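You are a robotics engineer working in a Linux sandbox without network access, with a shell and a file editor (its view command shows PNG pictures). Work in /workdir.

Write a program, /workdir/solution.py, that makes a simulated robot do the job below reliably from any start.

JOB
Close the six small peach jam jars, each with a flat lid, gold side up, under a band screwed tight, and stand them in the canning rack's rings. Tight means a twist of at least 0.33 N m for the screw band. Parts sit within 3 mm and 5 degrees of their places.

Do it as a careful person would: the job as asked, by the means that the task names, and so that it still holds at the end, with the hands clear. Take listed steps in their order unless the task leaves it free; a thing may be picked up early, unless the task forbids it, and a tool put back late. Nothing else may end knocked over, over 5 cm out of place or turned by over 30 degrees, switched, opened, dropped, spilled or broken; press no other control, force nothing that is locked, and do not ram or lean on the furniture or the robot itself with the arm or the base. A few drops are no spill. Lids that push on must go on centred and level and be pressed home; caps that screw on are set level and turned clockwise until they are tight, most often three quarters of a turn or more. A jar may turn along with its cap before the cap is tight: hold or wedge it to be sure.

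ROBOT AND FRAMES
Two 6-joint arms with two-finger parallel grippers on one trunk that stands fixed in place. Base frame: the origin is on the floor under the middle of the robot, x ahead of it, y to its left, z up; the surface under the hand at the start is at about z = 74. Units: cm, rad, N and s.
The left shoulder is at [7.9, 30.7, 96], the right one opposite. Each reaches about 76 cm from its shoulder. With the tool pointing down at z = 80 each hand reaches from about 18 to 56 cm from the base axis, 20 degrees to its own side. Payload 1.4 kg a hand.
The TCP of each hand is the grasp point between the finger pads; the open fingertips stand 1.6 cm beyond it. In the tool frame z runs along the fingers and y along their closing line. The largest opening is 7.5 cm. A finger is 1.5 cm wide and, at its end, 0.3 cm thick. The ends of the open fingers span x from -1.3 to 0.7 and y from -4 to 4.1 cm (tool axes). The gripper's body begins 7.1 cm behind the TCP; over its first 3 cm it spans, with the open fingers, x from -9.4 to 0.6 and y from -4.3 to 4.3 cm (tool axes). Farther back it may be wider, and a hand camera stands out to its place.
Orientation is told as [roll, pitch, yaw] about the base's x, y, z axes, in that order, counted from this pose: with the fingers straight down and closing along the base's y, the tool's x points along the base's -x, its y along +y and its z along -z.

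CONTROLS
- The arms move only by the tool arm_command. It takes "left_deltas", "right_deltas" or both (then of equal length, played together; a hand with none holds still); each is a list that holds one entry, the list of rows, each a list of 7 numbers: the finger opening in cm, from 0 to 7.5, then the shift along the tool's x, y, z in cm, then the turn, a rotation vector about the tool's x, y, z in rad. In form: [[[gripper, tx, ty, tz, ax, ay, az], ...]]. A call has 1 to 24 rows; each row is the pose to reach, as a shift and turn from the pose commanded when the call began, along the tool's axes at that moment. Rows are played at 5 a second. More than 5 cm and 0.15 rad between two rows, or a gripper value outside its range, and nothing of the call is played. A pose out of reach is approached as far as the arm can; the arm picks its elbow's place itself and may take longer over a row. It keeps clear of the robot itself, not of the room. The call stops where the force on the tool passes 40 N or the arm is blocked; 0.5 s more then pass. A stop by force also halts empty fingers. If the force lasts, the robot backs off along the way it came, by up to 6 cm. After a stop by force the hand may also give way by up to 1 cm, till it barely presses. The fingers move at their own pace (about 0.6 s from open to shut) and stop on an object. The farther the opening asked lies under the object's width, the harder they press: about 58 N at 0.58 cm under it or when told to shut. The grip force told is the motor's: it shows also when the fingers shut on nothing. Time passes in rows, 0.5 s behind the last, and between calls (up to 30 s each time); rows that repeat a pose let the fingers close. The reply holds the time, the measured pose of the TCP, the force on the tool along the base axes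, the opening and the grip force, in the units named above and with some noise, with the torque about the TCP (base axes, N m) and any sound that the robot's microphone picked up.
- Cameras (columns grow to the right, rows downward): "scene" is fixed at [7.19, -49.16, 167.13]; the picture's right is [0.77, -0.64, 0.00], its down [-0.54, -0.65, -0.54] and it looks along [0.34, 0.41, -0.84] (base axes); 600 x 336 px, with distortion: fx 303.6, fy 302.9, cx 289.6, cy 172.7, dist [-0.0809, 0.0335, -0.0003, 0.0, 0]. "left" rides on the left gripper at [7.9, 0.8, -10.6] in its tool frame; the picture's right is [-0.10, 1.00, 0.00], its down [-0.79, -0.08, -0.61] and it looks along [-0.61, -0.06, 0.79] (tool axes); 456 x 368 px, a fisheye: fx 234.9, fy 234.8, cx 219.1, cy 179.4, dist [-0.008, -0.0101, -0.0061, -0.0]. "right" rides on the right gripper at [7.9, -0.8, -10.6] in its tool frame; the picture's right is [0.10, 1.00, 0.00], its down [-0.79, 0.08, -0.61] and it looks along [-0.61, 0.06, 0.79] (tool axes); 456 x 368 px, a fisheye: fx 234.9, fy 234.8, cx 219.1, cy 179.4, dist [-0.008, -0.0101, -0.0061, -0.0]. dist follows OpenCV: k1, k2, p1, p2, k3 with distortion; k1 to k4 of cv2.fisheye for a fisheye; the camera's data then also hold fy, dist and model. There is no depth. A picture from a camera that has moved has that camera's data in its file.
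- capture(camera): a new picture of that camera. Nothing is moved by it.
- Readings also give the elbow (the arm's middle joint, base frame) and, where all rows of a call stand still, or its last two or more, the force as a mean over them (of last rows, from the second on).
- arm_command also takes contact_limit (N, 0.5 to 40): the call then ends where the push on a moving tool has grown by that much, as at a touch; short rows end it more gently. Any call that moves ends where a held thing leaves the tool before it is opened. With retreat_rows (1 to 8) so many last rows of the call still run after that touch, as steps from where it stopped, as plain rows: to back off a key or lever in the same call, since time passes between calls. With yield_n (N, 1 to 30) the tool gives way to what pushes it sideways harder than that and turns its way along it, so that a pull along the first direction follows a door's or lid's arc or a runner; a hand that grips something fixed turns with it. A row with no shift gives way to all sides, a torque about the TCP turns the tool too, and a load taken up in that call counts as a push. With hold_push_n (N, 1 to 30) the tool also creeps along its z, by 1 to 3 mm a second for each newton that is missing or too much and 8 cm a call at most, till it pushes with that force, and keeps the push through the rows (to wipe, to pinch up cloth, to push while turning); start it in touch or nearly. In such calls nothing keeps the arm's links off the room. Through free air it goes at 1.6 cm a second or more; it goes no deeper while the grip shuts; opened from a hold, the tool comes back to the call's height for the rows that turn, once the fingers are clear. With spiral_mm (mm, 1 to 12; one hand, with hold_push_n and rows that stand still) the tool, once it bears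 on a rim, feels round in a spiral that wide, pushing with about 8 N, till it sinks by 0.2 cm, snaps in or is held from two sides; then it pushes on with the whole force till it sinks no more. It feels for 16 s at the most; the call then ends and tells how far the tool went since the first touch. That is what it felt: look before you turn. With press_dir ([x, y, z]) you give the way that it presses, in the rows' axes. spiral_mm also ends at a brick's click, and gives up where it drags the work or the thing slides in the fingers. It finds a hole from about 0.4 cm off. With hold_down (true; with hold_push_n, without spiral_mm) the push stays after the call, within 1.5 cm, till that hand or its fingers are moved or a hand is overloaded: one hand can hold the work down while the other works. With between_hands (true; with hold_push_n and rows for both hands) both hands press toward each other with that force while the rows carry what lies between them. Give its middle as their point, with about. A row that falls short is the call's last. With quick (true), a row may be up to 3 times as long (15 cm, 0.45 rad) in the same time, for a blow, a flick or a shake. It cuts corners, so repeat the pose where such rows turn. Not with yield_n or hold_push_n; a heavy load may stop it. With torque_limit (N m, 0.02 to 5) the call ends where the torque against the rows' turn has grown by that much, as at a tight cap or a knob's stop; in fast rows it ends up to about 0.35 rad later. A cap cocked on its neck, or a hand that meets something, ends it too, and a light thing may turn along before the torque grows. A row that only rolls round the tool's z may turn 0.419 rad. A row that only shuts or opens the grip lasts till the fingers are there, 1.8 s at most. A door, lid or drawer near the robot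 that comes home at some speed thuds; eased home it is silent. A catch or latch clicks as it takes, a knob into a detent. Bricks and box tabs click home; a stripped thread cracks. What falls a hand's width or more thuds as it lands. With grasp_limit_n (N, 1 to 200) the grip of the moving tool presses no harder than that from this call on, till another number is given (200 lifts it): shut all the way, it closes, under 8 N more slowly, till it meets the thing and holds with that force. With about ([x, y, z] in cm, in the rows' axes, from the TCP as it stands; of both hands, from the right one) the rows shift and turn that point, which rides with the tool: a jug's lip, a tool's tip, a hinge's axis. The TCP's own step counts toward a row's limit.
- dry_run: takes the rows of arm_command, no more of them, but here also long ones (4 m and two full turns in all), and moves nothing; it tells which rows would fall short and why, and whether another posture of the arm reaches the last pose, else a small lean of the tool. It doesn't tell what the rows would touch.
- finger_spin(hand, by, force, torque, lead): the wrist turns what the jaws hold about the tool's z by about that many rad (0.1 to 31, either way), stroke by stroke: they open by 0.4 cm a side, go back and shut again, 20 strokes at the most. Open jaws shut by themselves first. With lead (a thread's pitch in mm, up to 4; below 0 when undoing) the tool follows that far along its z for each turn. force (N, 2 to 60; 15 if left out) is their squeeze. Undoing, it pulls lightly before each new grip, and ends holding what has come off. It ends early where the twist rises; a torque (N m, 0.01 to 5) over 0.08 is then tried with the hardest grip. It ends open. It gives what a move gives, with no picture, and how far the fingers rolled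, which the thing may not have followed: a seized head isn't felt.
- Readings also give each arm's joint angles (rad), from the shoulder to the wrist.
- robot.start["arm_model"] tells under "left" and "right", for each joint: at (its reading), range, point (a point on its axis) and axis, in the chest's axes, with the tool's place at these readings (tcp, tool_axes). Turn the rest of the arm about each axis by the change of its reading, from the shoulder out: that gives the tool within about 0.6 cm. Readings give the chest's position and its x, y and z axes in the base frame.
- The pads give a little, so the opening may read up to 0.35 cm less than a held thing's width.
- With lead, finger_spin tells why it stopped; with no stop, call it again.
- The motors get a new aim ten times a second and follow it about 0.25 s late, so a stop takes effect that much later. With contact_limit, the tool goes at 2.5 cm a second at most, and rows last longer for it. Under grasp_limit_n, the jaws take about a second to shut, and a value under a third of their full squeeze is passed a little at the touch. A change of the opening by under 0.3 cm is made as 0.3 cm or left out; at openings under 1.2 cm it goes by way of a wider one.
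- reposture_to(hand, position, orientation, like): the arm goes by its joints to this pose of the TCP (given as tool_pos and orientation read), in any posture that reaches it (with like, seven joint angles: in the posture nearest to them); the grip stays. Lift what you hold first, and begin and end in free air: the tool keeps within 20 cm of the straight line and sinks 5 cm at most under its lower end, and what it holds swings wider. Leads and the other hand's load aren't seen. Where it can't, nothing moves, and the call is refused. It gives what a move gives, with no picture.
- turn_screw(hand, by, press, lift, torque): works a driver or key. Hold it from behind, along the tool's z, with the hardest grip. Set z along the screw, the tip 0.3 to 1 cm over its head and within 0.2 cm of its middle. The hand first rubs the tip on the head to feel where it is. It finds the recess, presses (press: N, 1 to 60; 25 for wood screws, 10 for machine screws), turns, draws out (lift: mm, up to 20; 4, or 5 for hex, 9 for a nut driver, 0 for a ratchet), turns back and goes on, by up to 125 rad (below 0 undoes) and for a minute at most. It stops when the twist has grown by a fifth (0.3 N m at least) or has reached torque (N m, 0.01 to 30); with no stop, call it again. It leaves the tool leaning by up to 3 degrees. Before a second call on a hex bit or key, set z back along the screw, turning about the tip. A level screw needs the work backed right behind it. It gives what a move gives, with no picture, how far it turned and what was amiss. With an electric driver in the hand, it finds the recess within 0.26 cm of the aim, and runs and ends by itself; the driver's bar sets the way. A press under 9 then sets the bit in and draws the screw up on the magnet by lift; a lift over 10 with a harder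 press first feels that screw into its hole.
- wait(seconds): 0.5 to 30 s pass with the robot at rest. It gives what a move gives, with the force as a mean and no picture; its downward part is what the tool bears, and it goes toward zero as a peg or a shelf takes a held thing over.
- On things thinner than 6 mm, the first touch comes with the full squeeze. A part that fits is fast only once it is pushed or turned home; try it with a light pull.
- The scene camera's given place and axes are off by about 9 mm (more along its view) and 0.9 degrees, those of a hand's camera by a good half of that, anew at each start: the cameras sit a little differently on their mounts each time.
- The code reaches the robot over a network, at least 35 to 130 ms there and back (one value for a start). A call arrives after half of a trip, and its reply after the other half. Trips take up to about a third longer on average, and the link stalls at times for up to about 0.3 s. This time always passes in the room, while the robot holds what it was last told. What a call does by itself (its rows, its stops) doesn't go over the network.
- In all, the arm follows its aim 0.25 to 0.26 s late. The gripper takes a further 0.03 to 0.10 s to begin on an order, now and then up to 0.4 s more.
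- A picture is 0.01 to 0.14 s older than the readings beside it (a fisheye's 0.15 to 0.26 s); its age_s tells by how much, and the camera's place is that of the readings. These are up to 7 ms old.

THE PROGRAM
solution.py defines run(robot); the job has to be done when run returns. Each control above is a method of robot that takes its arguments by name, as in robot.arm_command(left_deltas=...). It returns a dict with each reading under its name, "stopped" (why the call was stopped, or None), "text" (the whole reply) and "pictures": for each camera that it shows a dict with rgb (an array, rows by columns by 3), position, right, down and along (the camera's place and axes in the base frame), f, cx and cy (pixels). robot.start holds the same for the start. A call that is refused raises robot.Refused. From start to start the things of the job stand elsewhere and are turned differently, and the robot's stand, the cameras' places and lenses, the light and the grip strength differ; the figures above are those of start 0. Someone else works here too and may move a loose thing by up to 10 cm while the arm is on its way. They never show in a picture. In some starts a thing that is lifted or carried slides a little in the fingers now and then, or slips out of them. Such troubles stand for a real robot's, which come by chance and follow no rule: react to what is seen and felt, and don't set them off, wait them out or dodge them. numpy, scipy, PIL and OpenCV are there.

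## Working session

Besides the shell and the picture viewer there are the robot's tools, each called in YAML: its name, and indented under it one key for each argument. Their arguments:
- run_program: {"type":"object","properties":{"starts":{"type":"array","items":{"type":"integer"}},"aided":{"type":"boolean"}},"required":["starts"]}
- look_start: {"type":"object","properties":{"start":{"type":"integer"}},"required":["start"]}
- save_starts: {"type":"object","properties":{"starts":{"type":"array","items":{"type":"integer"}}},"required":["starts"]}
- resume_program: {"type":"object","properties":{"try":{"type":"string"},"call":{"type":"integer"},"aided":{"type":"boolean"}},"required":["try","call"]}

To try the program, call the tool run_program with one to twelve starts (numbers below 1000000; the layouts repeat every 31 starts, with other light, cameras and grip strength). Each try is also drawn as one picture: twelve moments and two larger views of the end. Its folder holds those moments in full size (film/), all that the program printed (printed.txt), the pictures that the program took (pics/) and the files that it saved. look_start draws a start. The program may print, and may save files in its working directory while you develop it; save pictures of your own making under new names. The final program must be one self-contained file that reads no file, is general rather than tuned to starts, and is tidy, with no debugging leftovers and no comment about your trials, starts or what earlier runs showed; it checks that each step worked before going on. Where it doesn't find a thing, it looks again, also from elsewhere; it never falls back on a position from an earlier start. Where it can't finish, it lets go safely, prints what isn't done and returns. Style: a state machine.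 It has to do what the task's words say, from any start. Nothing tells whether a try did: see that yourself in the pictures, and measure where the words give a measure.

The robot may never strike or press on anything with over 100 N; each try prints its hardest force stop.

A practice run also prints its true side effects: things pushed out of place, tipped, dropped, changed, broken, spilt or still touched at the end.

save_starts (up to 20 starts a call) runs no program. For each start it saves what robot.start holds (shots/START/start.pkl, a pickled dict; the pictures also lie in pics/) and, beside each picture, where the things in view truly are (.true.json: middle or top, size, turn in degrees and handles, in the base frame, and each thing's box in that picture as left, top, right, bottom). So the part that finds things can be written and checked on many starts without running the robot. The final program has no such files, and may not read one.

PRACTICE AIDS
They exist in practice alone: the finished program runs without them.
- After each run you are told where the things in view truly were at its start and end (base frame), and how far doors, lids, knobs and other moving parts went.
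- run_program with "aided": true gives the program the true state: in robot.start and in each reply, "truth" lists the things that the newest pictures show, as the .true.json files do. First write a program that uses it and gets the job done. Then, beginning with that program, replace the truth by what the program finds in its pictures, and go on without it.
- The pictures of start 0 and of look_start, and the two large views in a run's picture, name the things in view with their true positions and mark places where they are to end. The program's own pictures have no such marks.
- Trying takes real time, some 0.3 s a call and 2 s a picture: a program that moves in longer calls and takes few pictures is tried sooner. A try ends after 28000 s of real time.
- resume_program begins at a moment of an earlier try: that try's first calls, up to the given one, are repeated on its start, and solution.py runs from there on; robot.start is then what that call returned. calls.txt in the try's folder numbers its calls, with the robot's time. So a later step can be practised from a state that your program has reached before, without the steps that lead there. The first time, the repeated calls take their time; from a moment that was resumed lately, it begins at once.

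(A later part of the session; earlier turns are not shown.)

```bash
cd /workdir && wc -l src/* dev/* && cat build.sh && cat src/a_geometry.py src/c_arm.py
```

```text
  171 src/a_geometry.py
  252 src/b_vision.py
  269 src/c_arm.py
   71 src/d_survey.py
  148 src/e_things.py
  206 src/f_plan.py
   20 dev/e_band.py
   24 dev/e_cal.py
   17 dev/e_close.py
   18 dev/e_fric.py
    9 dev/e_hand.py
   22 dev/e_lid.py
   46 dev/e_one.py
    6 dev/e_over.py
   19 dev/e_screw.py
   71 dev/geo.py
   45 dev/holes.py
   33 dev/offline.py
   10 dev/tips.py
   56 dev/x.py
   42 dev/xarm.py
 1555 total
#!/bin/bash
# build.sh [experiment files...]  -> solution.py
cd /workdir; cat src/[a-z]_*.py "$@" > solution.py; python -m py_compile solution.py && wc -l solution.py
import time
from dataclasses import dataclass
from itertools import islice, product

import cv2
import numpy as np
from scipy.optimize import least_squares
from scipy.spatial import cKDTree
from scipy.spatial.transform import Rotation

# ---------------------------------------------------------------- geometry (cm, rad)

HANDS = ("left", "right")
TOOL_DOWN = np.diag([-1.0, 1.0, -1.0])


def rot(vector):
    return cv2.Rodrigues(np.asarray(vector, float))[0]


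def rotvec(R):
    return Rotation.from_matrix(R).as_rotvec()


def frame(R, p):
    T = np.eye(4)
    T[:3, :3], T[:3, 3] = R, p
    return T


def inverse(T):
    return frame(T[:3, :3].T, -T[:3, :3].T @ T[:3, 3])


def apply(T, points):
    return np.asarray(points, float) @ T[:3, :3].T + T[:3, 3]


def shifted(T, shift):
    return frame(T[:3, :3], T[:3, 3] + shift)


def raised(T, height):
    return shifted(T, [0.0, 0.0, height])


def upright(place):
    return frame(np.eye(3), place)


def turned(T, angle, centre):
    """T turned about the vertical through centre."""
    R = rot([0, 0, angle])
    return frame(R @ T[:3, :3], centre + R @ (T[:3, 3] - centre))


def tool_axes(heading, lean=0.0, spin=0.0):
    """The tool pointing down, leant forward towards heading and spun clockwise about its own axis."""
    return rot([0, 0, heading]) @ rot([0, -lean, 0]) @ TOOL_DOWN @ rot([0, 0, spin])


def between(A, B, share):
    turn = rotvec(B[:3, :3] @ A[:3, :3].T)
    return frame(rot(turn * share) @ A[:3, :3], A[:3, 3] + (B[:3, 3] - A[:3, 3]) * share)


def gap(a, b):
    """The distance of two places seen from above."""
    return float(np.hypot(a[0] - b[0], a[1] - b[1]))


def circle(radius, z, count=72):
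    a = np.arange(count) * 2 * np.pi / count
    return np.c_[radius * np.cos(a), radius * np.sin(a), np.full(count, z)]


# ---------------------------------------------------------------- kinematics

JOINTS = [0, 1, 3, 4, 5, 6]
SAG = np.radians([0.0, 0.035, 0.03, 0.3, 0.0, 0.0])     # give of the links, per N m
STIFFNESS = np.array([80.0, 80.0, 80.0, 10.0, 10.0, 10.0])   # of the motors, N m per rad
PINCH = np.array([-0.3, 0.0, 1.2])                      # between the fingertips, in the tool's frame
WEIGHTS = (12.0, 10.0, 4.0, 4.0, 7.0)                   # N, from the upper arm to the hand


class Chain:
    """One arm's kinematics, both as the motors read it and as it truly stands."""

    def __init__(self, model, chest):
        self.zero = np.array(model["at"])[JOINTS]
        self.limits = np.array(model["range"])[JOINTS]
        self.points = apply(chest, np.array(model["point"])[JOINTS])
        axes = np.array(model["axis"])[JOINTS] @ chest[:3, :3].T
        self.axes = axes / np.linalg.norm(axes, axis=1)[:, None]
        U, _, V = np.linalg.svd(np.array(model["tool_axes"]).T)
        self.tool = chest @ frame(U @ V, model["tcp"])
        self.cross = np.array([np.cross(np.eye(3), a) for a in self.axes])
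        self.offsets = np.zeros(6)
        self.base = np.eye(4)
        self.load = 0.0                 # N, the weight that the hand bears

    def links(self, q):
        """The tool's pose, and each joint's axis and place."""
        R, p = np.eye(3), np.zeros(3)
        axes, points = np.empty((6, 3)), np.empty((6, 3))
        for i, (K, angle) in enumerate(zip(self.cross, q - self.zero)):
            axes[i], points[i] = R @ self.axes[i], R @ self.points[i] + p
            R = R @ (np.eye(3) + np.sin(angle) * K + (1 - np.cos(angle)) * K @ K)
            p = points[i] - R @ self.points[i]
        return frame(R, p) @ self.tool, axes, points

    def read_pose(self, q):
        return self.links(q)[0]

    def sag(self, q):
        T, axes, P = self.links(q)
        masses = np.array([(P[1] + P[2]) / 2, (P[2] + P[3]) / 2, P[3], P[4], *apply(T, [[-4, 0, -10], PINCH])])
        torque = np.zeros(6)
        for j in range(1, 4):
            lever = np.array([*WEIGHTS[j - 1:], self.load]) @ (masses[j - 1:] - P[j]) / 100
            torque[j] = axes[j, 1] * lever[0] - axes[j, 0] * lever[1]
        return SAG * torque

    def lead(self, q, push, twist):
        """How far beyond q the joints must be aimed for the fingertips to press down and twist clockwise."""
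        T, axes, points = self.links(q)
        return -(push * np.cross(axes, apply(T, PINCH) - points)[:, 2] / 100 + twist * axes[:, 2]) / STIFFNESS

    def true_pose(self, q):
        return self.base @ self.read_pose(q + self.offsets + self.sag(q))

    def read_joints(self, goal, q, steps=30):
        """The joint readings that give this read pose, or None."""
        q = np.array(q, float)
        scale = np.array([1, 1, 1, 15, 15, 15.0])
        for _ in range(steps):
            T, axes, points = self.links(q)
            error = scale * np.r_[goal[:3, 3] - T[:3, 3], cv2.Rodrigues(goal[:3, :3] @ T[:3, :3].T)[0].ravel()]
            if np.abs(error).max() < 0.003:
                return q
            J = scale[:, None] * np.vstack([np.cross(axes, T[:3, 3] - points).T, axes.T])
            step = np.linalg.solve(J.T @ J + 0.02 * np.eye(6), J.T @ error)
            q = np.clip(q + step * min(1.0, 0.5 / np.abs(step).max()), self.limits[:, 0] - 0.2, self.limits[:, 1] + 0.2)
        return None

    def true_joints(self, goal, q, margin=0.04):
        """The joint readings that truly put the tool at this pose, within the joints' ranges, or None."""
        q = self.read_joints(inverse(self.base) @ goal, q + self.offsets)
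        if q is None:
            return None
        q = q - self.offsets
        q = q - self.sag(q)
        inside = np.all(q > self.limits[:, 0] + margin) and np.all(q < self.limits[:, 1] - margin)
        return q if inside and q[2] > 0.2 else None

    def heading_to(self, place):
        return float(np.arctan2(place[1] - self.points[0, 1], place[0] - self.points[0, 0]))

    def distance_to(self, place):
        return gap(place, self.points[0])

    def first_guess(self, goal):
        """Joint angles near those of this pose, with the elbow up."""
        up = np.sign(self.axes[0, 2])
        heading = self.heading_to(goal[:3, 3])
        local = rot([0, 0, -heading]) @ goal[:3, :3]
        lean = np.arctan2(local[0, 2], -local[2, 2])
        spin = rotvec(tool_axes(0, lean).T @ local)[2]
        return np.array([up * heading, 0.45, 1.65, 1.05 - lean, 1.57, up * spin])


# ---------------------------------------------------------------- one arm

OPEN = 7.5
BASE_PITCH = -0.015      # the arms' feet usually stand tilted back by this much
FINGERTIPS = np.array([[0.63, -3.86, 1.12], [0.63, 3.86, 1.12]])    # their corners seen by the camera


class Setback(Exception):
    """A step did not work; the state machine looks again and decides anew."""


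class Arm:
    """An arm with its camera. Poses are true ones, as far as the calibration knows them."""

    def __init__(self, link, name):
        self.link, self.name = link, name
        start = link.reply
        chest = frame(np.array(start["chest axes"]).T, start["chest position"])
        self.chain = Chain(start["arm_model"][name], chest)
        self.read_mount = inverse(self.read_pose) @ Picture(start["pictures"][name]).read_pose
        self.mount = self.read_mount
        self.hidden = None
        self.opening = OPEN
        self.aim = None                 # the commanded pose, while the hand presses
        self.hold = None
        self.rack_views = []
        self.greys = []

    def reading(self, what):
        return self.link.reply[f"{self.name}_{what}"]

    @property
    def read_pose(self):
        R = Rotation.from_euler("xyz", self.reading("orientation")).as_matrix()
        return frame(R @ TOOL_DOWN, self.reading("tool_pos"))

    @property
    def joints(self):
        read = np.array(self.reading("joint angles"))[JOINTS]
        fine = self.chain.read_joints(self.read_pose, read)
        return read if fine is None else fine

    @property
    def pose(self):
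        return self.chain.true_pose(self.joints)

    @property
    def width(self):
        return self.reading("finger_gap")

    @property
    def force(self):
        return np.array(self.reading("contact_force"))

    def look(self):
        time.sleep(0.5)                 # pictures are older than the readings, so the arm must have come to rest
        picture = Picture(self.link.call("capture", camera=self.name)["pictures"][self.name], hidden=self.hidden)
        picture.joints = self.joints
        picture.tool = self.chain.true_pose(picture.joints)
        picture.pose = picture.tool @ self.mount
        return picture

    def reaches(self, *poses, margin=0.06, bend=0.3):
        """Whether the arm gets to these poses in turn, clear of its joints' ends and with its elbow this bent."""
        q = self.chain.first_guess(poses[0])
        for T in poses:
            q = self.chain.true_joints(T, q, margin)
            if q is None or q[2] < bend:
                return False
        return True

    def swing(self, A, B, share):
        """A pose on the way from A to B that goes round the shoulder and keeps the wrist unwound."""
        shoulder = self.chain.points[0]
        a, b = self.chain.heading_to(A[:3, 3]), self.chain.heading_to(B[:3, 3])
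        start, end = (np.arctan2(*(rot([0, 0, -h]) @ T[:3, 1] * [-1, 1, 0])[:2]) for T, h in ((A, a), (B, b)))
        T = between(A, turned(turned(B, start - end, B[:3, 3]), a - b, shoulder), share)
        return turned(turned(T, (end - start) * share, T[:3, 3]), (b - a) * share, shoulder)

    def leg(self, A, B, speed, straight=False):
        """Rows from A to B that start and end gently, at up to speed cm a row."""
        way = (lambda s: between(A, B, s)) if straight else (lambda s: self.swing(A, B, s))
        marks = [way(s) for s in np.linspace(0, 1, 5)]
        length = sum(np.linalg.norm(Q[:3, 3] - P[:3, 3]) for P, Q in zip(marks, marks[1:]))
        turn = sum(np.linalg.norm(rotvec(Q[:3, :3] @ P[:3, :3].T)) for P, Q in zip(marks, marks[1:]))
        cruise = int(np.ceil(max(length / speed, turn / 0.125, 1e-3)))
        paces = np.array([0.3, 0.7] + [1.0] * (cruise - 2) + [0.7, 0.3] if cruise > 1 else [0.6, 0.4])
        return [way(s) for s in np.cumsum(paces) / paces.sum()]

    def play(self, poses, push=None, twist=0.0, load=None, **limit):
        """Follow the poses row by row; tells whether the given limit ended the move.

        The soft joints are aimed beyond the poses, so that they bear the load (N) and the fingertips press
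        straight down with push (N, one number or one for each pose) and twist clockwise (N m)."""
        chain, q = self.chain, self.joints
        origin = chain.read_pose(q + chain.lead(q, -chain.load, 0.0)) if self.aim is None else self.aim
        load = chain.load if load is None else load
        loads = np.interp(np.arange(len(poses)), [-1, min(3, len(poses) - 1)], [chain.load, load])
        aims = []
        for T, force, chain.load in zip(poses, np.zeros(len(poses)) + (0.0 if push is None else push), loads):
            q = chain.true_joints(T, q, margin=0.0)
            if q is None:
                raise Setback(f"a pose is out of the {self.name} arm's reach")
            aims.append(chain.read_pose(q + chain.lead(q, force - chain.load, twist)))
        for first in range(0, len(aims), 24):
            steps = [inverse(origin) @ T for T in aims[first:first + 24]]
            self.aim = None
            if self.rows([[*D[:3, 3], *rotvec(D[:3, :3])] for D in steps], **limit):
                return True
            origin = aims[first + len(steps) - 1]
        self.aim = None if push is None else origin
        return False

    def rows(self, rows, **options):
        rows = [[float(v) for v in (self.opening, *row)] for row in rows]
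        stopped = self.link.call("arm_command", **{f"{self.name}_deltas": [rows]}, **options)["stopped"]
        if stopped and not ("torque_limit" in options and "torque" in stopped):
            raise Setback(stopped)
        return bool(stopped)

    def path(self, start, goals, speed, straight=False):
        poses = []
        for goal in goals:
            poses += self.leg(start, goal, speed, straight)
            start = goal
        return poses

    def move(self, *goals, speed=3.5, straight=False, **options):
        self.play(self.path(self.pose, goals, speed, straight) + [goals[-1]], **options)

    def is_at(self, goal, within):
        error = inverse(self.pose) @ goal
        return np.all(np.abs(error[:3, 3]) < within) and np.linalg.norm(rotvec(error[:3, :3])) < 0.015

    def settle(self, goal, within, tries=4):
        """Creep to the goal until the tool is this near it along each of its axes; tells whether it is."""
        for _ in range(tries):
            if self.is_at(goal, within):
                return True
            self.play(self.leg(self.pose, goal, 1.0, straight=True))
            self.check_free()
        return self.is_at(goal, within)

    def descend(self, goal, step):
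        """Go straight down to the goal in short steps, each of which mends the drift of the last."""
        height = self.pose[2, 3] - goal[2, 3]
        for rest in np.linspace(height, 0, max(int(np.ceil(height / step)), 1) + 1)[1:]:
            self.play(self.leg(self.pose, raised(goal, rest), 0.6, straight=True))
            self.check_free()

    def check_free(self):
        if np.linalg.norm(self.force + [0, 0, self.chain.load]) > 7.0:
            raise Setback(f"the {self.name} hand has met something")

    def grip(self, opening, force=200):
        self.opening = opening
        self.rows([[0.0] * 6] * 2, grasp_limit_n=force)

    # ---- calibration on the rack's grid of holes

    def note_rack(self, picture):
        """Keep what a picture tells of the camera's pose over the rack's grid."""
        self.greys.append(picture.bright)
        found = find_holes(picture)
        if found is None:
            return None
        pixels, cells, turn = found
        holes = np.c_[cells * HOLE_PITCH, np.zeros(len(cells))]
        R = rot([0, 0, turn])
        guess = inverse(frame(R, np.mean(picture.on_plane(pixels, PLATE) - holes @ R.T, axis=0))) @ picture.pose

        def moved(x):
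            return guess @ frame(rot(x[3:]), x[:3])

        fit = least_squares(lambda x: (picture.image_of(apply(inverse(moved(x)), holes)) - pixels).ravel(),
                            np.zeros(6), loss="soft_l1", f_scale=0.3)
        if np.median(np.abs(fit.fun)) > 0.25:
            return None
        camera = moved(fit.x)
        self.rack_views.append((picture.joints, camera, holes))
        return apply(picture.pose @ inverse(camera), holes)

    def calibrate(self, picture):
        """Fit the joints' offsets, the base and the camera's mount; returns the rack's pose, or None."""
        grey = np.median(self.greys, axis=0)
        tips = find_fingertips(grey, picture.image_of(apply(inverse(self.read_mount), FINGERTIPS)))
        chain, views = self.chain, self.rack_views
        prior = np.r_[np.radians([0.3, 0.4, 2.5, 2.0, 2.5]), [0.5] * 3, [0.007] * 3, 0.6, 0.004, 0.008, 9, 9, 1]
        first = chain.true_pose(views[0][0]) @ self.mount @ inverse(views[0][1])
        first = frame(rot([0, 0, rotvec(first[:3, :3])[2]]), [*first[:2, 3], PLATE])

        def adopt(x):
            chain.offsets = np.r_[0.0, x[:5]]
            self.mount = frame(rot(x[8:11]) @ self.read_mount[:3, :3], self.read_mount[:3, 3] + x[5:8])
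            R = rot([x[12], x[13] + BASE_PITCH, 0])
            chain.base = frame(R, chain.points[0] - R @ chain.points[0] + [0, 0, x[11]])
            return frame(rot([0, 0, x[16]]) @ first[:3, :3], first[:3, 3] + [x[14], x[15], 0])

        def align(grid):
            """For each view, the whole steps and quarter turns that lay its holes on the common grid."""
            shifts = []
            for q, camera, holes in views:
                seen = inverse(grid) @ chain.true_pose(q) @ self.mount @ inverse(camera)
                R = rot([0, 0, np.round(rotvec(seen[:3, :3])[2] / (np.pi / 2)) * np.pi / 2])
                middle = holes.mean(axis=0)
                steps = np.round((apply(seen, middle) - R @ middle) / HOLE_PITCH) * [1, 1, 0]
                shifts.append(frame(R, steps * HOLE_PITCH))
            return shifts

        def errors(x, shifts, trust):
            grid, found = adopt(x), []
            for (q, camera, holes), shift in zip(views, shifts):
                E = inverse(chain.true_pose(q)) @ grid @ shift @ camera @ inverse(self.mount)
                found.append(np.r_[trust * E[:3, 3] / 0.06, cv2.Rodrigues(E[:3, :3])[0].ravel() / 0.002])
            fingers = (picture.image_of(apply(inverse(self.mount), FINGERTIPS)) - tips).ravel() / 0.25
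            return np.concatenate([*found, fingers, x / prior])

        x = np.zeros(len(prior))
        for trust in (0.0, 0.3, 1.0):
            shifts = align(adopt(x))
            fit = least_squares(errors, x, args=(shifts, trust), loss="soft_l1", f_scale=2, x_scale=prior, max_nfev=12)
            x = fit.x
        self.misfit = float(np.sqrt(np.mean(fit.fun[:-len(prior)] ** 2)))
        self.hidden = gripper_mask(grey, tips)
        grid = adopt(x)
        rack = rack_in_grid(np.vstack([apply(shift, view[2]) for view, shift in zip(views, shifts)]))
        return None if rack is None or self.misfit > 2.5 else grid @ rack


def gripper_mask(grey, tips):
    """The pixels that the open hand hides, from the median of its pictures."""
    u, v = np.round(tips.mean(axis=0)).astype(int)
    level = (np.median(grey[v + 130:v + 170, u - 40:u + 40]) + np.median(grey[v - 60:v + 40, u - 30:u + 30])) / 2
    dark = grey < level
    dark[:int(tips[:, 1].min()) - 4] = False
    dark[v + 135:] = True
    _, labels = cv2.connectedComponents(dark.astype(np.uint8))
    return cv2.dilate((labels == labels[-1, u]).astype(np.uint8), np.ones((5, 5), np.uint8)) > 0


def rack_in_grid(holes):
    """The rack's pose in a grid of which these holes were seen, or None if they leave it open."""
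    cells = np.round(holes[:, :2] / HOLE_PITCH).astype(int)
    options = []
    for size, turn in ((HOLE_COUNT, 0.0), (HOLE_COUNT[::-1], np.pi / 2)):
        middle = np.median(cells, axis=0).astype(int) - size // 2
        for step in np.ndindex(13, 13):
            low = middle + np.array(step) - 6
            inside = np.all((cells >= low) & (cells < low + size), axis=1).sum()
            options.append((inside, *(low + (size - 1) / 2) * HOLE_PITCH, turn))
    (count, x, y, turn), (second, *_) = sorted(options, reverse=True)[:2]
    return frame(rot([0, 0, turn]), [x, y, 0]) if count >= second + 3 and count > 0.9 * len(cells) else None


class Link:
    """The robot, with its newest readings."""

    def __init__(self, robot):
        self.robot, self.reply = robot, dict(robot.start)

    def call(self, control, **arguments):
        try:
            reply = getattr(self.robot, control)(**arguments)
        except self.robot.Refused as refusal:
            raise Setback(f"{control} was refused: {refusal}") from None
        self.reply.update(reply)
        return reply
```

```bash
cd /workdir && cat src/b_vision.py src/d_survey.py
```

```text
# ---------------------------------------------------------------- the things' shapes

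TABLE = 74.0
PLATE = TABLE + 0.72                # the rack's floor
HOLE_PITCH, HOLE_COUNT = 2.0, np.array([14, 9])


class Shape:
    """A round thing as circles (radius, height over its foot): those of its outline and of its bore."""

    def __init__(self, outline, bore=(), on_jar=False):
        self.outline = [circle(*c) for c in outline]
        self.bore = [circle(*c) for c in bore]
        self.on_jar = on_jar            # the outline's lower side merges with the jam, whose flanks count instead


JAR_HEIGHT, JAM_LEVEL, BAND_HEIGHT = 9.8, 9.15, 1.55
FLANK_RADIUS, FLANK_LEVELS = 2.92, np.arange(2.5, 7.3, 0.4)
JAR = Shape([(2.86, JAM_LEVEL)], on_jar=True)     # the glass hardly shows; the jam's top does
LID_ON_JAR = Shape([(3.34, 9.84), (3.32, 10.0)], on_jar=True)
BAND_ON_JAR = Shape([(3.59, 9.85), (3.5, 10.15)], on_jar=True)
LID = Shape([(3.34, 0.22), (3.32, 0.38)])
BAND = Shape([(3.59, 0.1), (3.59, 1.25), (3.5, BAND_HEIGHT)], [(2.8, BAND_HEIGHT), (3.55, 0.0)])


# ---------------------------------------------------------------- pictures

class Picture:
    """A hand camera's picture, with the camera's true pose in the base frame."""

    def __init__(self, shot, pose=None, hidden=None):
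        self.rgb = shot["rgb"]
        self.focal = np.array([shot["f"], shot["fy"]])
        self.centre = np.array([shot["cx"], shot["cy"]])
        self.dist = np.array(shot["dist"])
        U, _, V = np.linalg.svd(np.array([shot["right"], shot["down"], shot["along"]], float).T)
        self.read_pose = frame(U @ V, shot["position"])
        self.pose = self.read_pose if pose is None else pose
        rows, columns = np.indices(self.rgb.shape[:2])
        self.clear = np.hypot(columns - self.centre[0], rows - self.centre[1]) < 232
        if hidden is not None:
            self.clear &= ~hidden
        self.balance()

    def balance(self):
        """Colours relative to the table's, with their brightness, strength and redness."""
        image = cv2.GaussianBlur(self.rgb.astype(np.float32), (0, 0), 0.5) + 4
        pixels = image[self.clear][::7]
        pixels = pixels[pixels.sum(1) > np.percentile(pixels.sum(1), 45)]
        tint = pixels[:, 2] / pixels[:, 0]
        white = np.median(pixels[tint >= np.percentile(tint, 45)], axis=0)
        self.balanced = (image / white).astype(np.float32)
        red, green, blue = np.moveaxis(self.balanced, 2, 0)
        self.bright = (red + green + blue) / 3
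        self.colour = (red - blue) / (red + blue + 0.05)
        self.redness = (red - green) / (np.maximum(red - blue, 0) + 0.08)

    def bend(self, angle):
        return np.polyval([*self.dist[::-1], 1.0], angle * angle)

    def image_of(self, local):
        radius = np.hypot(local[..., 0], local[..., 1]) + 1e-9
        angle = np.minimum(np.arctan2(radius, local[..., 2]), 1.4)
        return local[..., :2] * (angle * self.bend(angle) / radius)[..., None] * self.focal + self.centre

    def project(self, points):
        return self.image_of(apply(inverse(self.pose), points))

    def on_plane(self, pixels, z):
        """Where the pixels' rays meet the level z; NaN for rays that look too flat."""
        flat = (np.asarray(pixels, float) - self.centre) / self.focal
        radius = np.linalg.norm(flat, axis=-1, keepdims=True) + 1e-9
        angle = radius
        for _ in range(8):
            angle = radius / self.bend(angle)
        rays = np.concatenate([flat / radius * np.sin(angle), np.cos(angle)], axis=-1) @ self.pose[:3, :3].T
        drop = np.where(rays[..., 2:] < -0.25, rays[..., 2:], np.nan)
        return self.pose[:3, 3] + rays * (z - self.pose[2, 3]) / drop

    def sample(self, image, pixels, border=0.0):
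        grid = np.asarray(pixels, np.float32)
        grid = grid.reshape(len(grid), -1, 2)
        values = cv2.remap(image.astype(np.float32), grid, None, cv2.INTER_LINEAR, borderValue=border)
        return values.reshape(np.shape(pixels)[:-1] + image.shape[2:])

    def sees(self, pixels):
        return self.sample(self.clear, pixels) > 0.99


def contour(picture, shape, pose):
    """The points of a thing that make its contour, with the directions that lead off it in the picture."""
    points, normals = [], []
    for circles, side in ((shape.outline, 1), (shape.bore, -1)):
        if not circles:
            continue
        drawn = [picture.project(apply(pose, c)) for c in circles]
        hull = cv2.convexHull(np.vstack(drawn).astype(np.float32))
        for own, pixels in zip(circles, drawn):
            along = np.roll(pixels, -1, axis=0) - np.roll(pixels, 1, axis=0)
            normal = along[:, ::-1] * [1, -1] / (np.linalg.norm(along, axis=1)[:, None] + 1e-9)
            normal *= side * np.sign(np.sum(normal * (pixels - pixels.mean(0))))
            if side > 0:
                keep = [cv2.pointPolygonTest(hull, tuple(p), True) < 0.05 for p in pixels.tolist()]
            else:
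                others = [d.astype(np.float32) for d in drawn if d is not pixels]
                keep = [all(cv2.pointPolygonTest(d, tuple(p), False) > 0 for d in others) for p in pixels.tolist()]
            if shape.on_jar:
                up = picture.project(apply(pose, own + [0, 0, 0.1])) - pixels
                keep = keep & (np.sum(normal * up, axis=1) > -0.1 * np.linalg.norm(up, axis=1))
            points.append(own[keep])
            normals.append(normal[keep])
    x, y, z = apply(inverse(pose), picture.pose[:3, 3])
    if shape.on_jar and np.hypot(x, y) > max(z - JAR_HEIGHT, 2 * FLANK_RADIUS):
        for side in (-1, 1):
            angle = np.arctan2(y, x) + side * np.arccos(FLANK_RADIUS / np.hypot(x, y))
            out = np.array([np.cos(angle), np.sin(angle), 0.0])
            flank = FLANK_RADIUS * out + np.outer(FLANK_LEVELS, [0, 0, 1])
            normal = picture.project(apply(pose, flank + 0.1 * out)) - picture.project(apply(pose, flank))
            points.append(flank)
            normals.append(normal / np.linalg.norm(normal, axis=1)[:, None])
    return np.vstack(points), np.vstack(normals)


def find_edges(picture, pixels, normals, reach):
    """Along each normal: how far off the thing's edge is, whether it is distinct, and whether it is in view.

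    From afar the edge is where the thing's colour ends; close up it is the last step before an even
    background, which a highlight on the rim does not mislead."""
    steps = np.arange(-reach - 2, reach + 5.51, 0.5)
    count = len(steps) - 15
    offsets = steps[4:4 + count]
    lines = pixels[:, None] + steps[:, None] * normals[:, None]
    seen = picture.sees(lines)
    usable = seen[:, :count] & seen[:, 8:8 + count]
    rgb = picture.sample(picture.balanced, lines)
    change = (rgb[:, 5:-3] - rgb[:, 3:-5]) + 0.5 * (rgb[:, 6:-2] - rgb[:, 2:-6])
    if reach > 3:
        colour = picture.sample(picture.colour, lines)
        inside, outside = colour[:, :count], colour[:, 8:8 + count]
        step = change[:, :count, 2]
        usable &= (inside > 0.08) & (inside > outside + 0.02) & (step > 0.1 * (rgb[:, 4:4 + count, 2] + 0.25))
        merit = step
    else:
        size = np.linalg.norm(change, axis=-1)
        step = size[:, :count]
        merit = step / (np.max([size[:, k:k + count] for k in (4, 5, 6, 7)], axis=0) + 0.06)
        usable &= (step > 0.07) & (merit > 0.7)
    usable[:, 1:-1] &= (step[:, 1:-1] >= step[:, :-2]) & (step[:, 1:-1] >= step[:, 2:])
    best = 1 + np.argmax((np.where(usable, merit, 0) * np.exp(-0.5 * (offsets / (1.2 * reach)) ** 2))[:, 1:-1], axis=1)
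    index = np.arange(len(pixels))
    before, peak, after = (step[index, best + k] for k in (-1, 0, 1))
    fine = np.clip(0.5 * (after - before) / np.maximum(2 * peak - before - after, 1e-6), -1, 1)
    return offsets[best] + 0.5 * fine, usable[index, best], seen[:, 4 + count // 2]


class Fit:
    """A thing's pose from its contour, with the shares of the contour that are in view and that agree."""

    def __init__(self, pose, seen, support, spread):
        self.pose, self.seen, self.support, self.spread = pose, seen, support, spread
        self.place = pose[:3, 3]
        self.tilt = float(np.arccos(np.clip(pose[2, 2], -1, 1)))


def fit_shape(picture, shape, start, reach=6.0, height=0.1, tilt=1e-4):
    """Fit a shape's contour to the picture; height and tilt tell how far these may be from the start's."""
    state = np.zeros(5)

    def placed(x):
        return frame(rot([x[3], x[4], 0]) @ start[:3, :3], start[:3, 3] + x[:3])

    for span, freedom in ((reach, 0.05), (max(reach / 2, 3.0), 0.1), (3.0, 0.3), (3.0, 1.0), (2.0, 1.0)):
        prior = 1 / np.array([5.0, 5.0, height * freedom, tilt * freedom, tilt * freedom])
        points, normals = contour(picture, shape, placed(state))
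        pixels = picture.project(apply(placed(state), points))
        offsets, distinct, seen = find_edges(picture, pixels, normals, span)
        if distinct.sum() < 10:
            return Fit(placed(state), seen.mean(), 0.0, 9.0)
        J = np.stack([np.sum((picture.project(apply(placed(state + d), points)) - pixels) * normals, axis=1) / 1e-3
                      for d in 1e-3 * np.eye(5)], axis=1)
        step = np.zeros(5)
        for width in (span, span / 2, span / 4, 0.5, 0.5):
            weight = distinct / (1 + ((offsets - J @ step) / max(width, 0.5)) ** 2) ** 2
            normal = J.T @ (J * weight[:, None]) + np.diag(prior ** 2)
            step = np.linalg.solve(normal, J.T @ (weight * offsets) - prior ** 2 * state)
        state += step
    agree = distinct & (np.abs(offsets - J @ step) < 0.8)
    spread = float(np.sqrt(np.linalg.eigvalsh(np.linalg.inv(normal)[:2, :2]).max()))
    return Fit(placed(state), seen.mean(), agree.sum() / max(seen.sum(), 1), spread)


def find_holes(picture):
    """The rack's holes in view: their pixels, their whole-numbered places in the grid, and the grid's turn."""
    grey = cv2.GaussianBlur(picture.bright, (0, 0), 0.35)
    ground = cv2.morphologyEx(grey, cv2.MORPH_CLOSE, cv2.getStructuringElement(cv2.MORPH_ELLIPSE, (15, 15)))
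    depth = (ground - grey) / (ground + 0.03)
    spots = []
    count, labels, boxes, _ = cv2.connectedComponentsWithStats(((depth > 0.27) & (ground > 0.35) & picture.clear).astype(np.uint8))
    for i in range(1, count):
        x, y, w, h, area = boxes[i]
        if 3 <= area <= 170 and area >= 0.5 * w * h and max(w, h) <= min(17, 3 * min(w, h)) and min(x, y) >= 2:
            window = np.s_[y - 2:y + h + 2, x - 2:x + w + 2]
            own = cv2.dilate((labels[window] == i).astype(np.uint8), np.ones((3, 3), np.uint8))
            m = cv2.moments(np.clip(depth[window] - 0.14, 0, 0.3) * own)
            spots.append((x - 2 + m["m10"] / m["m00"], y - 2 + m["m01"] / m["m00"]))
    pixels = np.array(spots).reshape(-1, 2)
    places = picture.on_plane(pixels, PLATE)[:, :2]
    pixels, places = pixels[np.isfinite(places[:, 0])], places[np.isfinite(places[:, 0])]
    if len(places) < 20:
        return None
    distances, nearest = cKDTree(places).query(places, 5)
    arms = places[nearest[:, 1:]] - places[:, None]
    phase = np.exp(4j * np.arctan2(arms[..., 1], arms[..., 0])).mean(axis=1)
    squareness = np.abs(phase) - np.abs(distances[:, 1:] / HOLE_PITCH - 1).max(axis=1)
    best = None
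    for seed in np.argsort(-squareness)[:6]:
        if squareness[seed] < 0.55:
            break
        turn = np.angle(phase[seed]) / 4
        grid = (places - places[seed]) @ rot([0, 0, turn])[:2, :2] / distances[seed, 1:].mean()
        taken = np.zeros(len(places), bool)
        for radius in (1.5, 2.3, 3.2, 4.5, 6.5, 9, 17, 17):
            whole = np.round(grid)
            taken = (np.abs(grid - whole).max(axis=1) < (0.25 if radius < 3 else 0.14)) & (np.hypot(*whole.T) < radius)
            if taken.sum() < 4:
                break
            H = cv2.findHomography(places[taken], whole[taken])[0] if taken.sum() >= 12 else None
            if H is None:
                flat = np.c_[places, np.ones(len(places))]
                grid = flat @ np.linalg.lstsq(flat[taken], whole[taken], rcond=None)[0]
            else:
                grid = cv2.perspectiveTransform(places[None], H)[0]
        neighbours = cKDTree(whole[taken]).query_ball_point(whole, 1.5, return_length=True)
        taken &= neighbours >= 3
        if taken.sum() >= 20 and (best is None or taken.sum() > len(best[0])):
            best = pixels[taken], whole[taken].astype(int), turn
    return best


def find_fingertips(grey, guesses):
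    """The pixels of the dark fingertips near the guessed ones."""
    tips = []
    for u, v in np.round(guesses).astype(int):
        window = cv2.resize(grey[v - 32:v + 40, u - 36:u + 36], None, fx=4, fy=4, interpolation=cv2.INTER_CUBIC)
        level = (np.percentile(window[-60:], 8) + np.percentile(window, 70)) / 2
        _, labels, boxes, _ = cv2.connectedComponentsWithStats((window < level).astype(np.uint8))
        rows, columns = np.nonzero(labels == 1 + np.argmax(boxes[1:, 4]))
        end = rows < rows.min() + 16
        tips.append([u - 36.375 + columns[end].mean() / 4, v - 32.375 + rows[end].mean() / 4])
    return np.array(tips)


# ---------------------------------------------------------------- calibrating the arms

SIGHT = np.array([-0.26, 0.0, 0.966])       # the middle of the camera's clear view, in the tool's axes
CLEAR = TABLE + 17.0                        # the hand is above everything from this height on
RACK_GUESSES = ((45, 8), (38, 8), (52, 8), (45, 22), (45, -6))
RACK_VIEWS = ((0.15, -0.7, 36), (0.3, -1.4, 32), (0.7, -0.6, 37), (0.8, 0.1, 35),      # lean, spin, distance
              (0.6, 0.9, 33), (0.3, 1.4, 34), (0.0, 0.6, 31), (0.1, 0.0, 29))


def view_of(arm, target, distance, lean=0.0, spin=0.0):
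    """A pose in free air, near the one wished for, from which the camera sees the target."""
    heading = arm.chain.heading_to(target)
    for more in np.arange(0.0, 0.9, 0.08):
        R = tool_axes(heading, lean + more, spin)
        T = frame(R, target - R @ (SIGHT * distance + arm.mount[:3, 3]))
        T = raised(T, max(0.0, CLEAR - min(T[2, 3], apply(T, arm.mount[:3, 3])[2])))
        if arm.reaches(T, margin=0.12):
            return T
    return None


def park(arm):
    """Out of the other arm's way, high over its own side."""
    side = 1 if arm.name == "left" else -1
    goal = frame(tool_axes(0.35 * side, 0.2), [30.0, 40.0 * side, CLEAR + 6])
    here = arm.pose
    arm.move(raised(here, max(0.0, CLEAR - here[2, 3])), goal)


def survey_rack(arm):
    """Calibrate the arm on the rack's holes; returns the rack's pose as this arm knows it."""
    holes = None
    for x, y in RACK_GUESSES:
        arm.move(view_of(arm, np.array([x, y, PLATE]), 38, 0.3))
        holes = arm.note_rack(arm.look())
        if holes is not None:
            break
    else:
        raise Setback("the rack is not to be seen")
    for sweep in range(3):
        for lean, spin, distance in RACK_VIEWS:
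            middle = (holes.min(axis=0) + holes.max(axis=0)) / 2
            view = view_of(arm, middle, distance + 2 * sweep, lean, spin * (1 - 0.2 * sweep))
            if view is None:
                continue
            arm.move(view)
            picture = arm.look()
            more = arm.note_rack(picture)
            holes = holes if more is None else np.vstack([holes, more])
        rack = arm.calibrate(picture) if len(arm.rack_views) >= 7 else None
        if rack is not None:
            return rack
    raise Setback(f"the {arm.name} arm could not be calibrated")


def calibrate_arms(arms):
    """Calibrate both arms and give them one frame; returns the rack's pose in it."""
    racks = []
    for arm in arms:
        park(arm)
    for arm in arms:
        racks.append(survey_rack(arm))
        park(arm)
    if racks[0][:3, 0] @ racks[1][:3, 0] < 0:
        racks[1] = turned(racks[1], np.pi, racks[1][:3, 3])
    rack = between(*racks, 0.5)
    for arm, own in zip(arms, racks):
        arm.chain.base = rack @ inverse(own) @ arm.chain.base
    return rack
```

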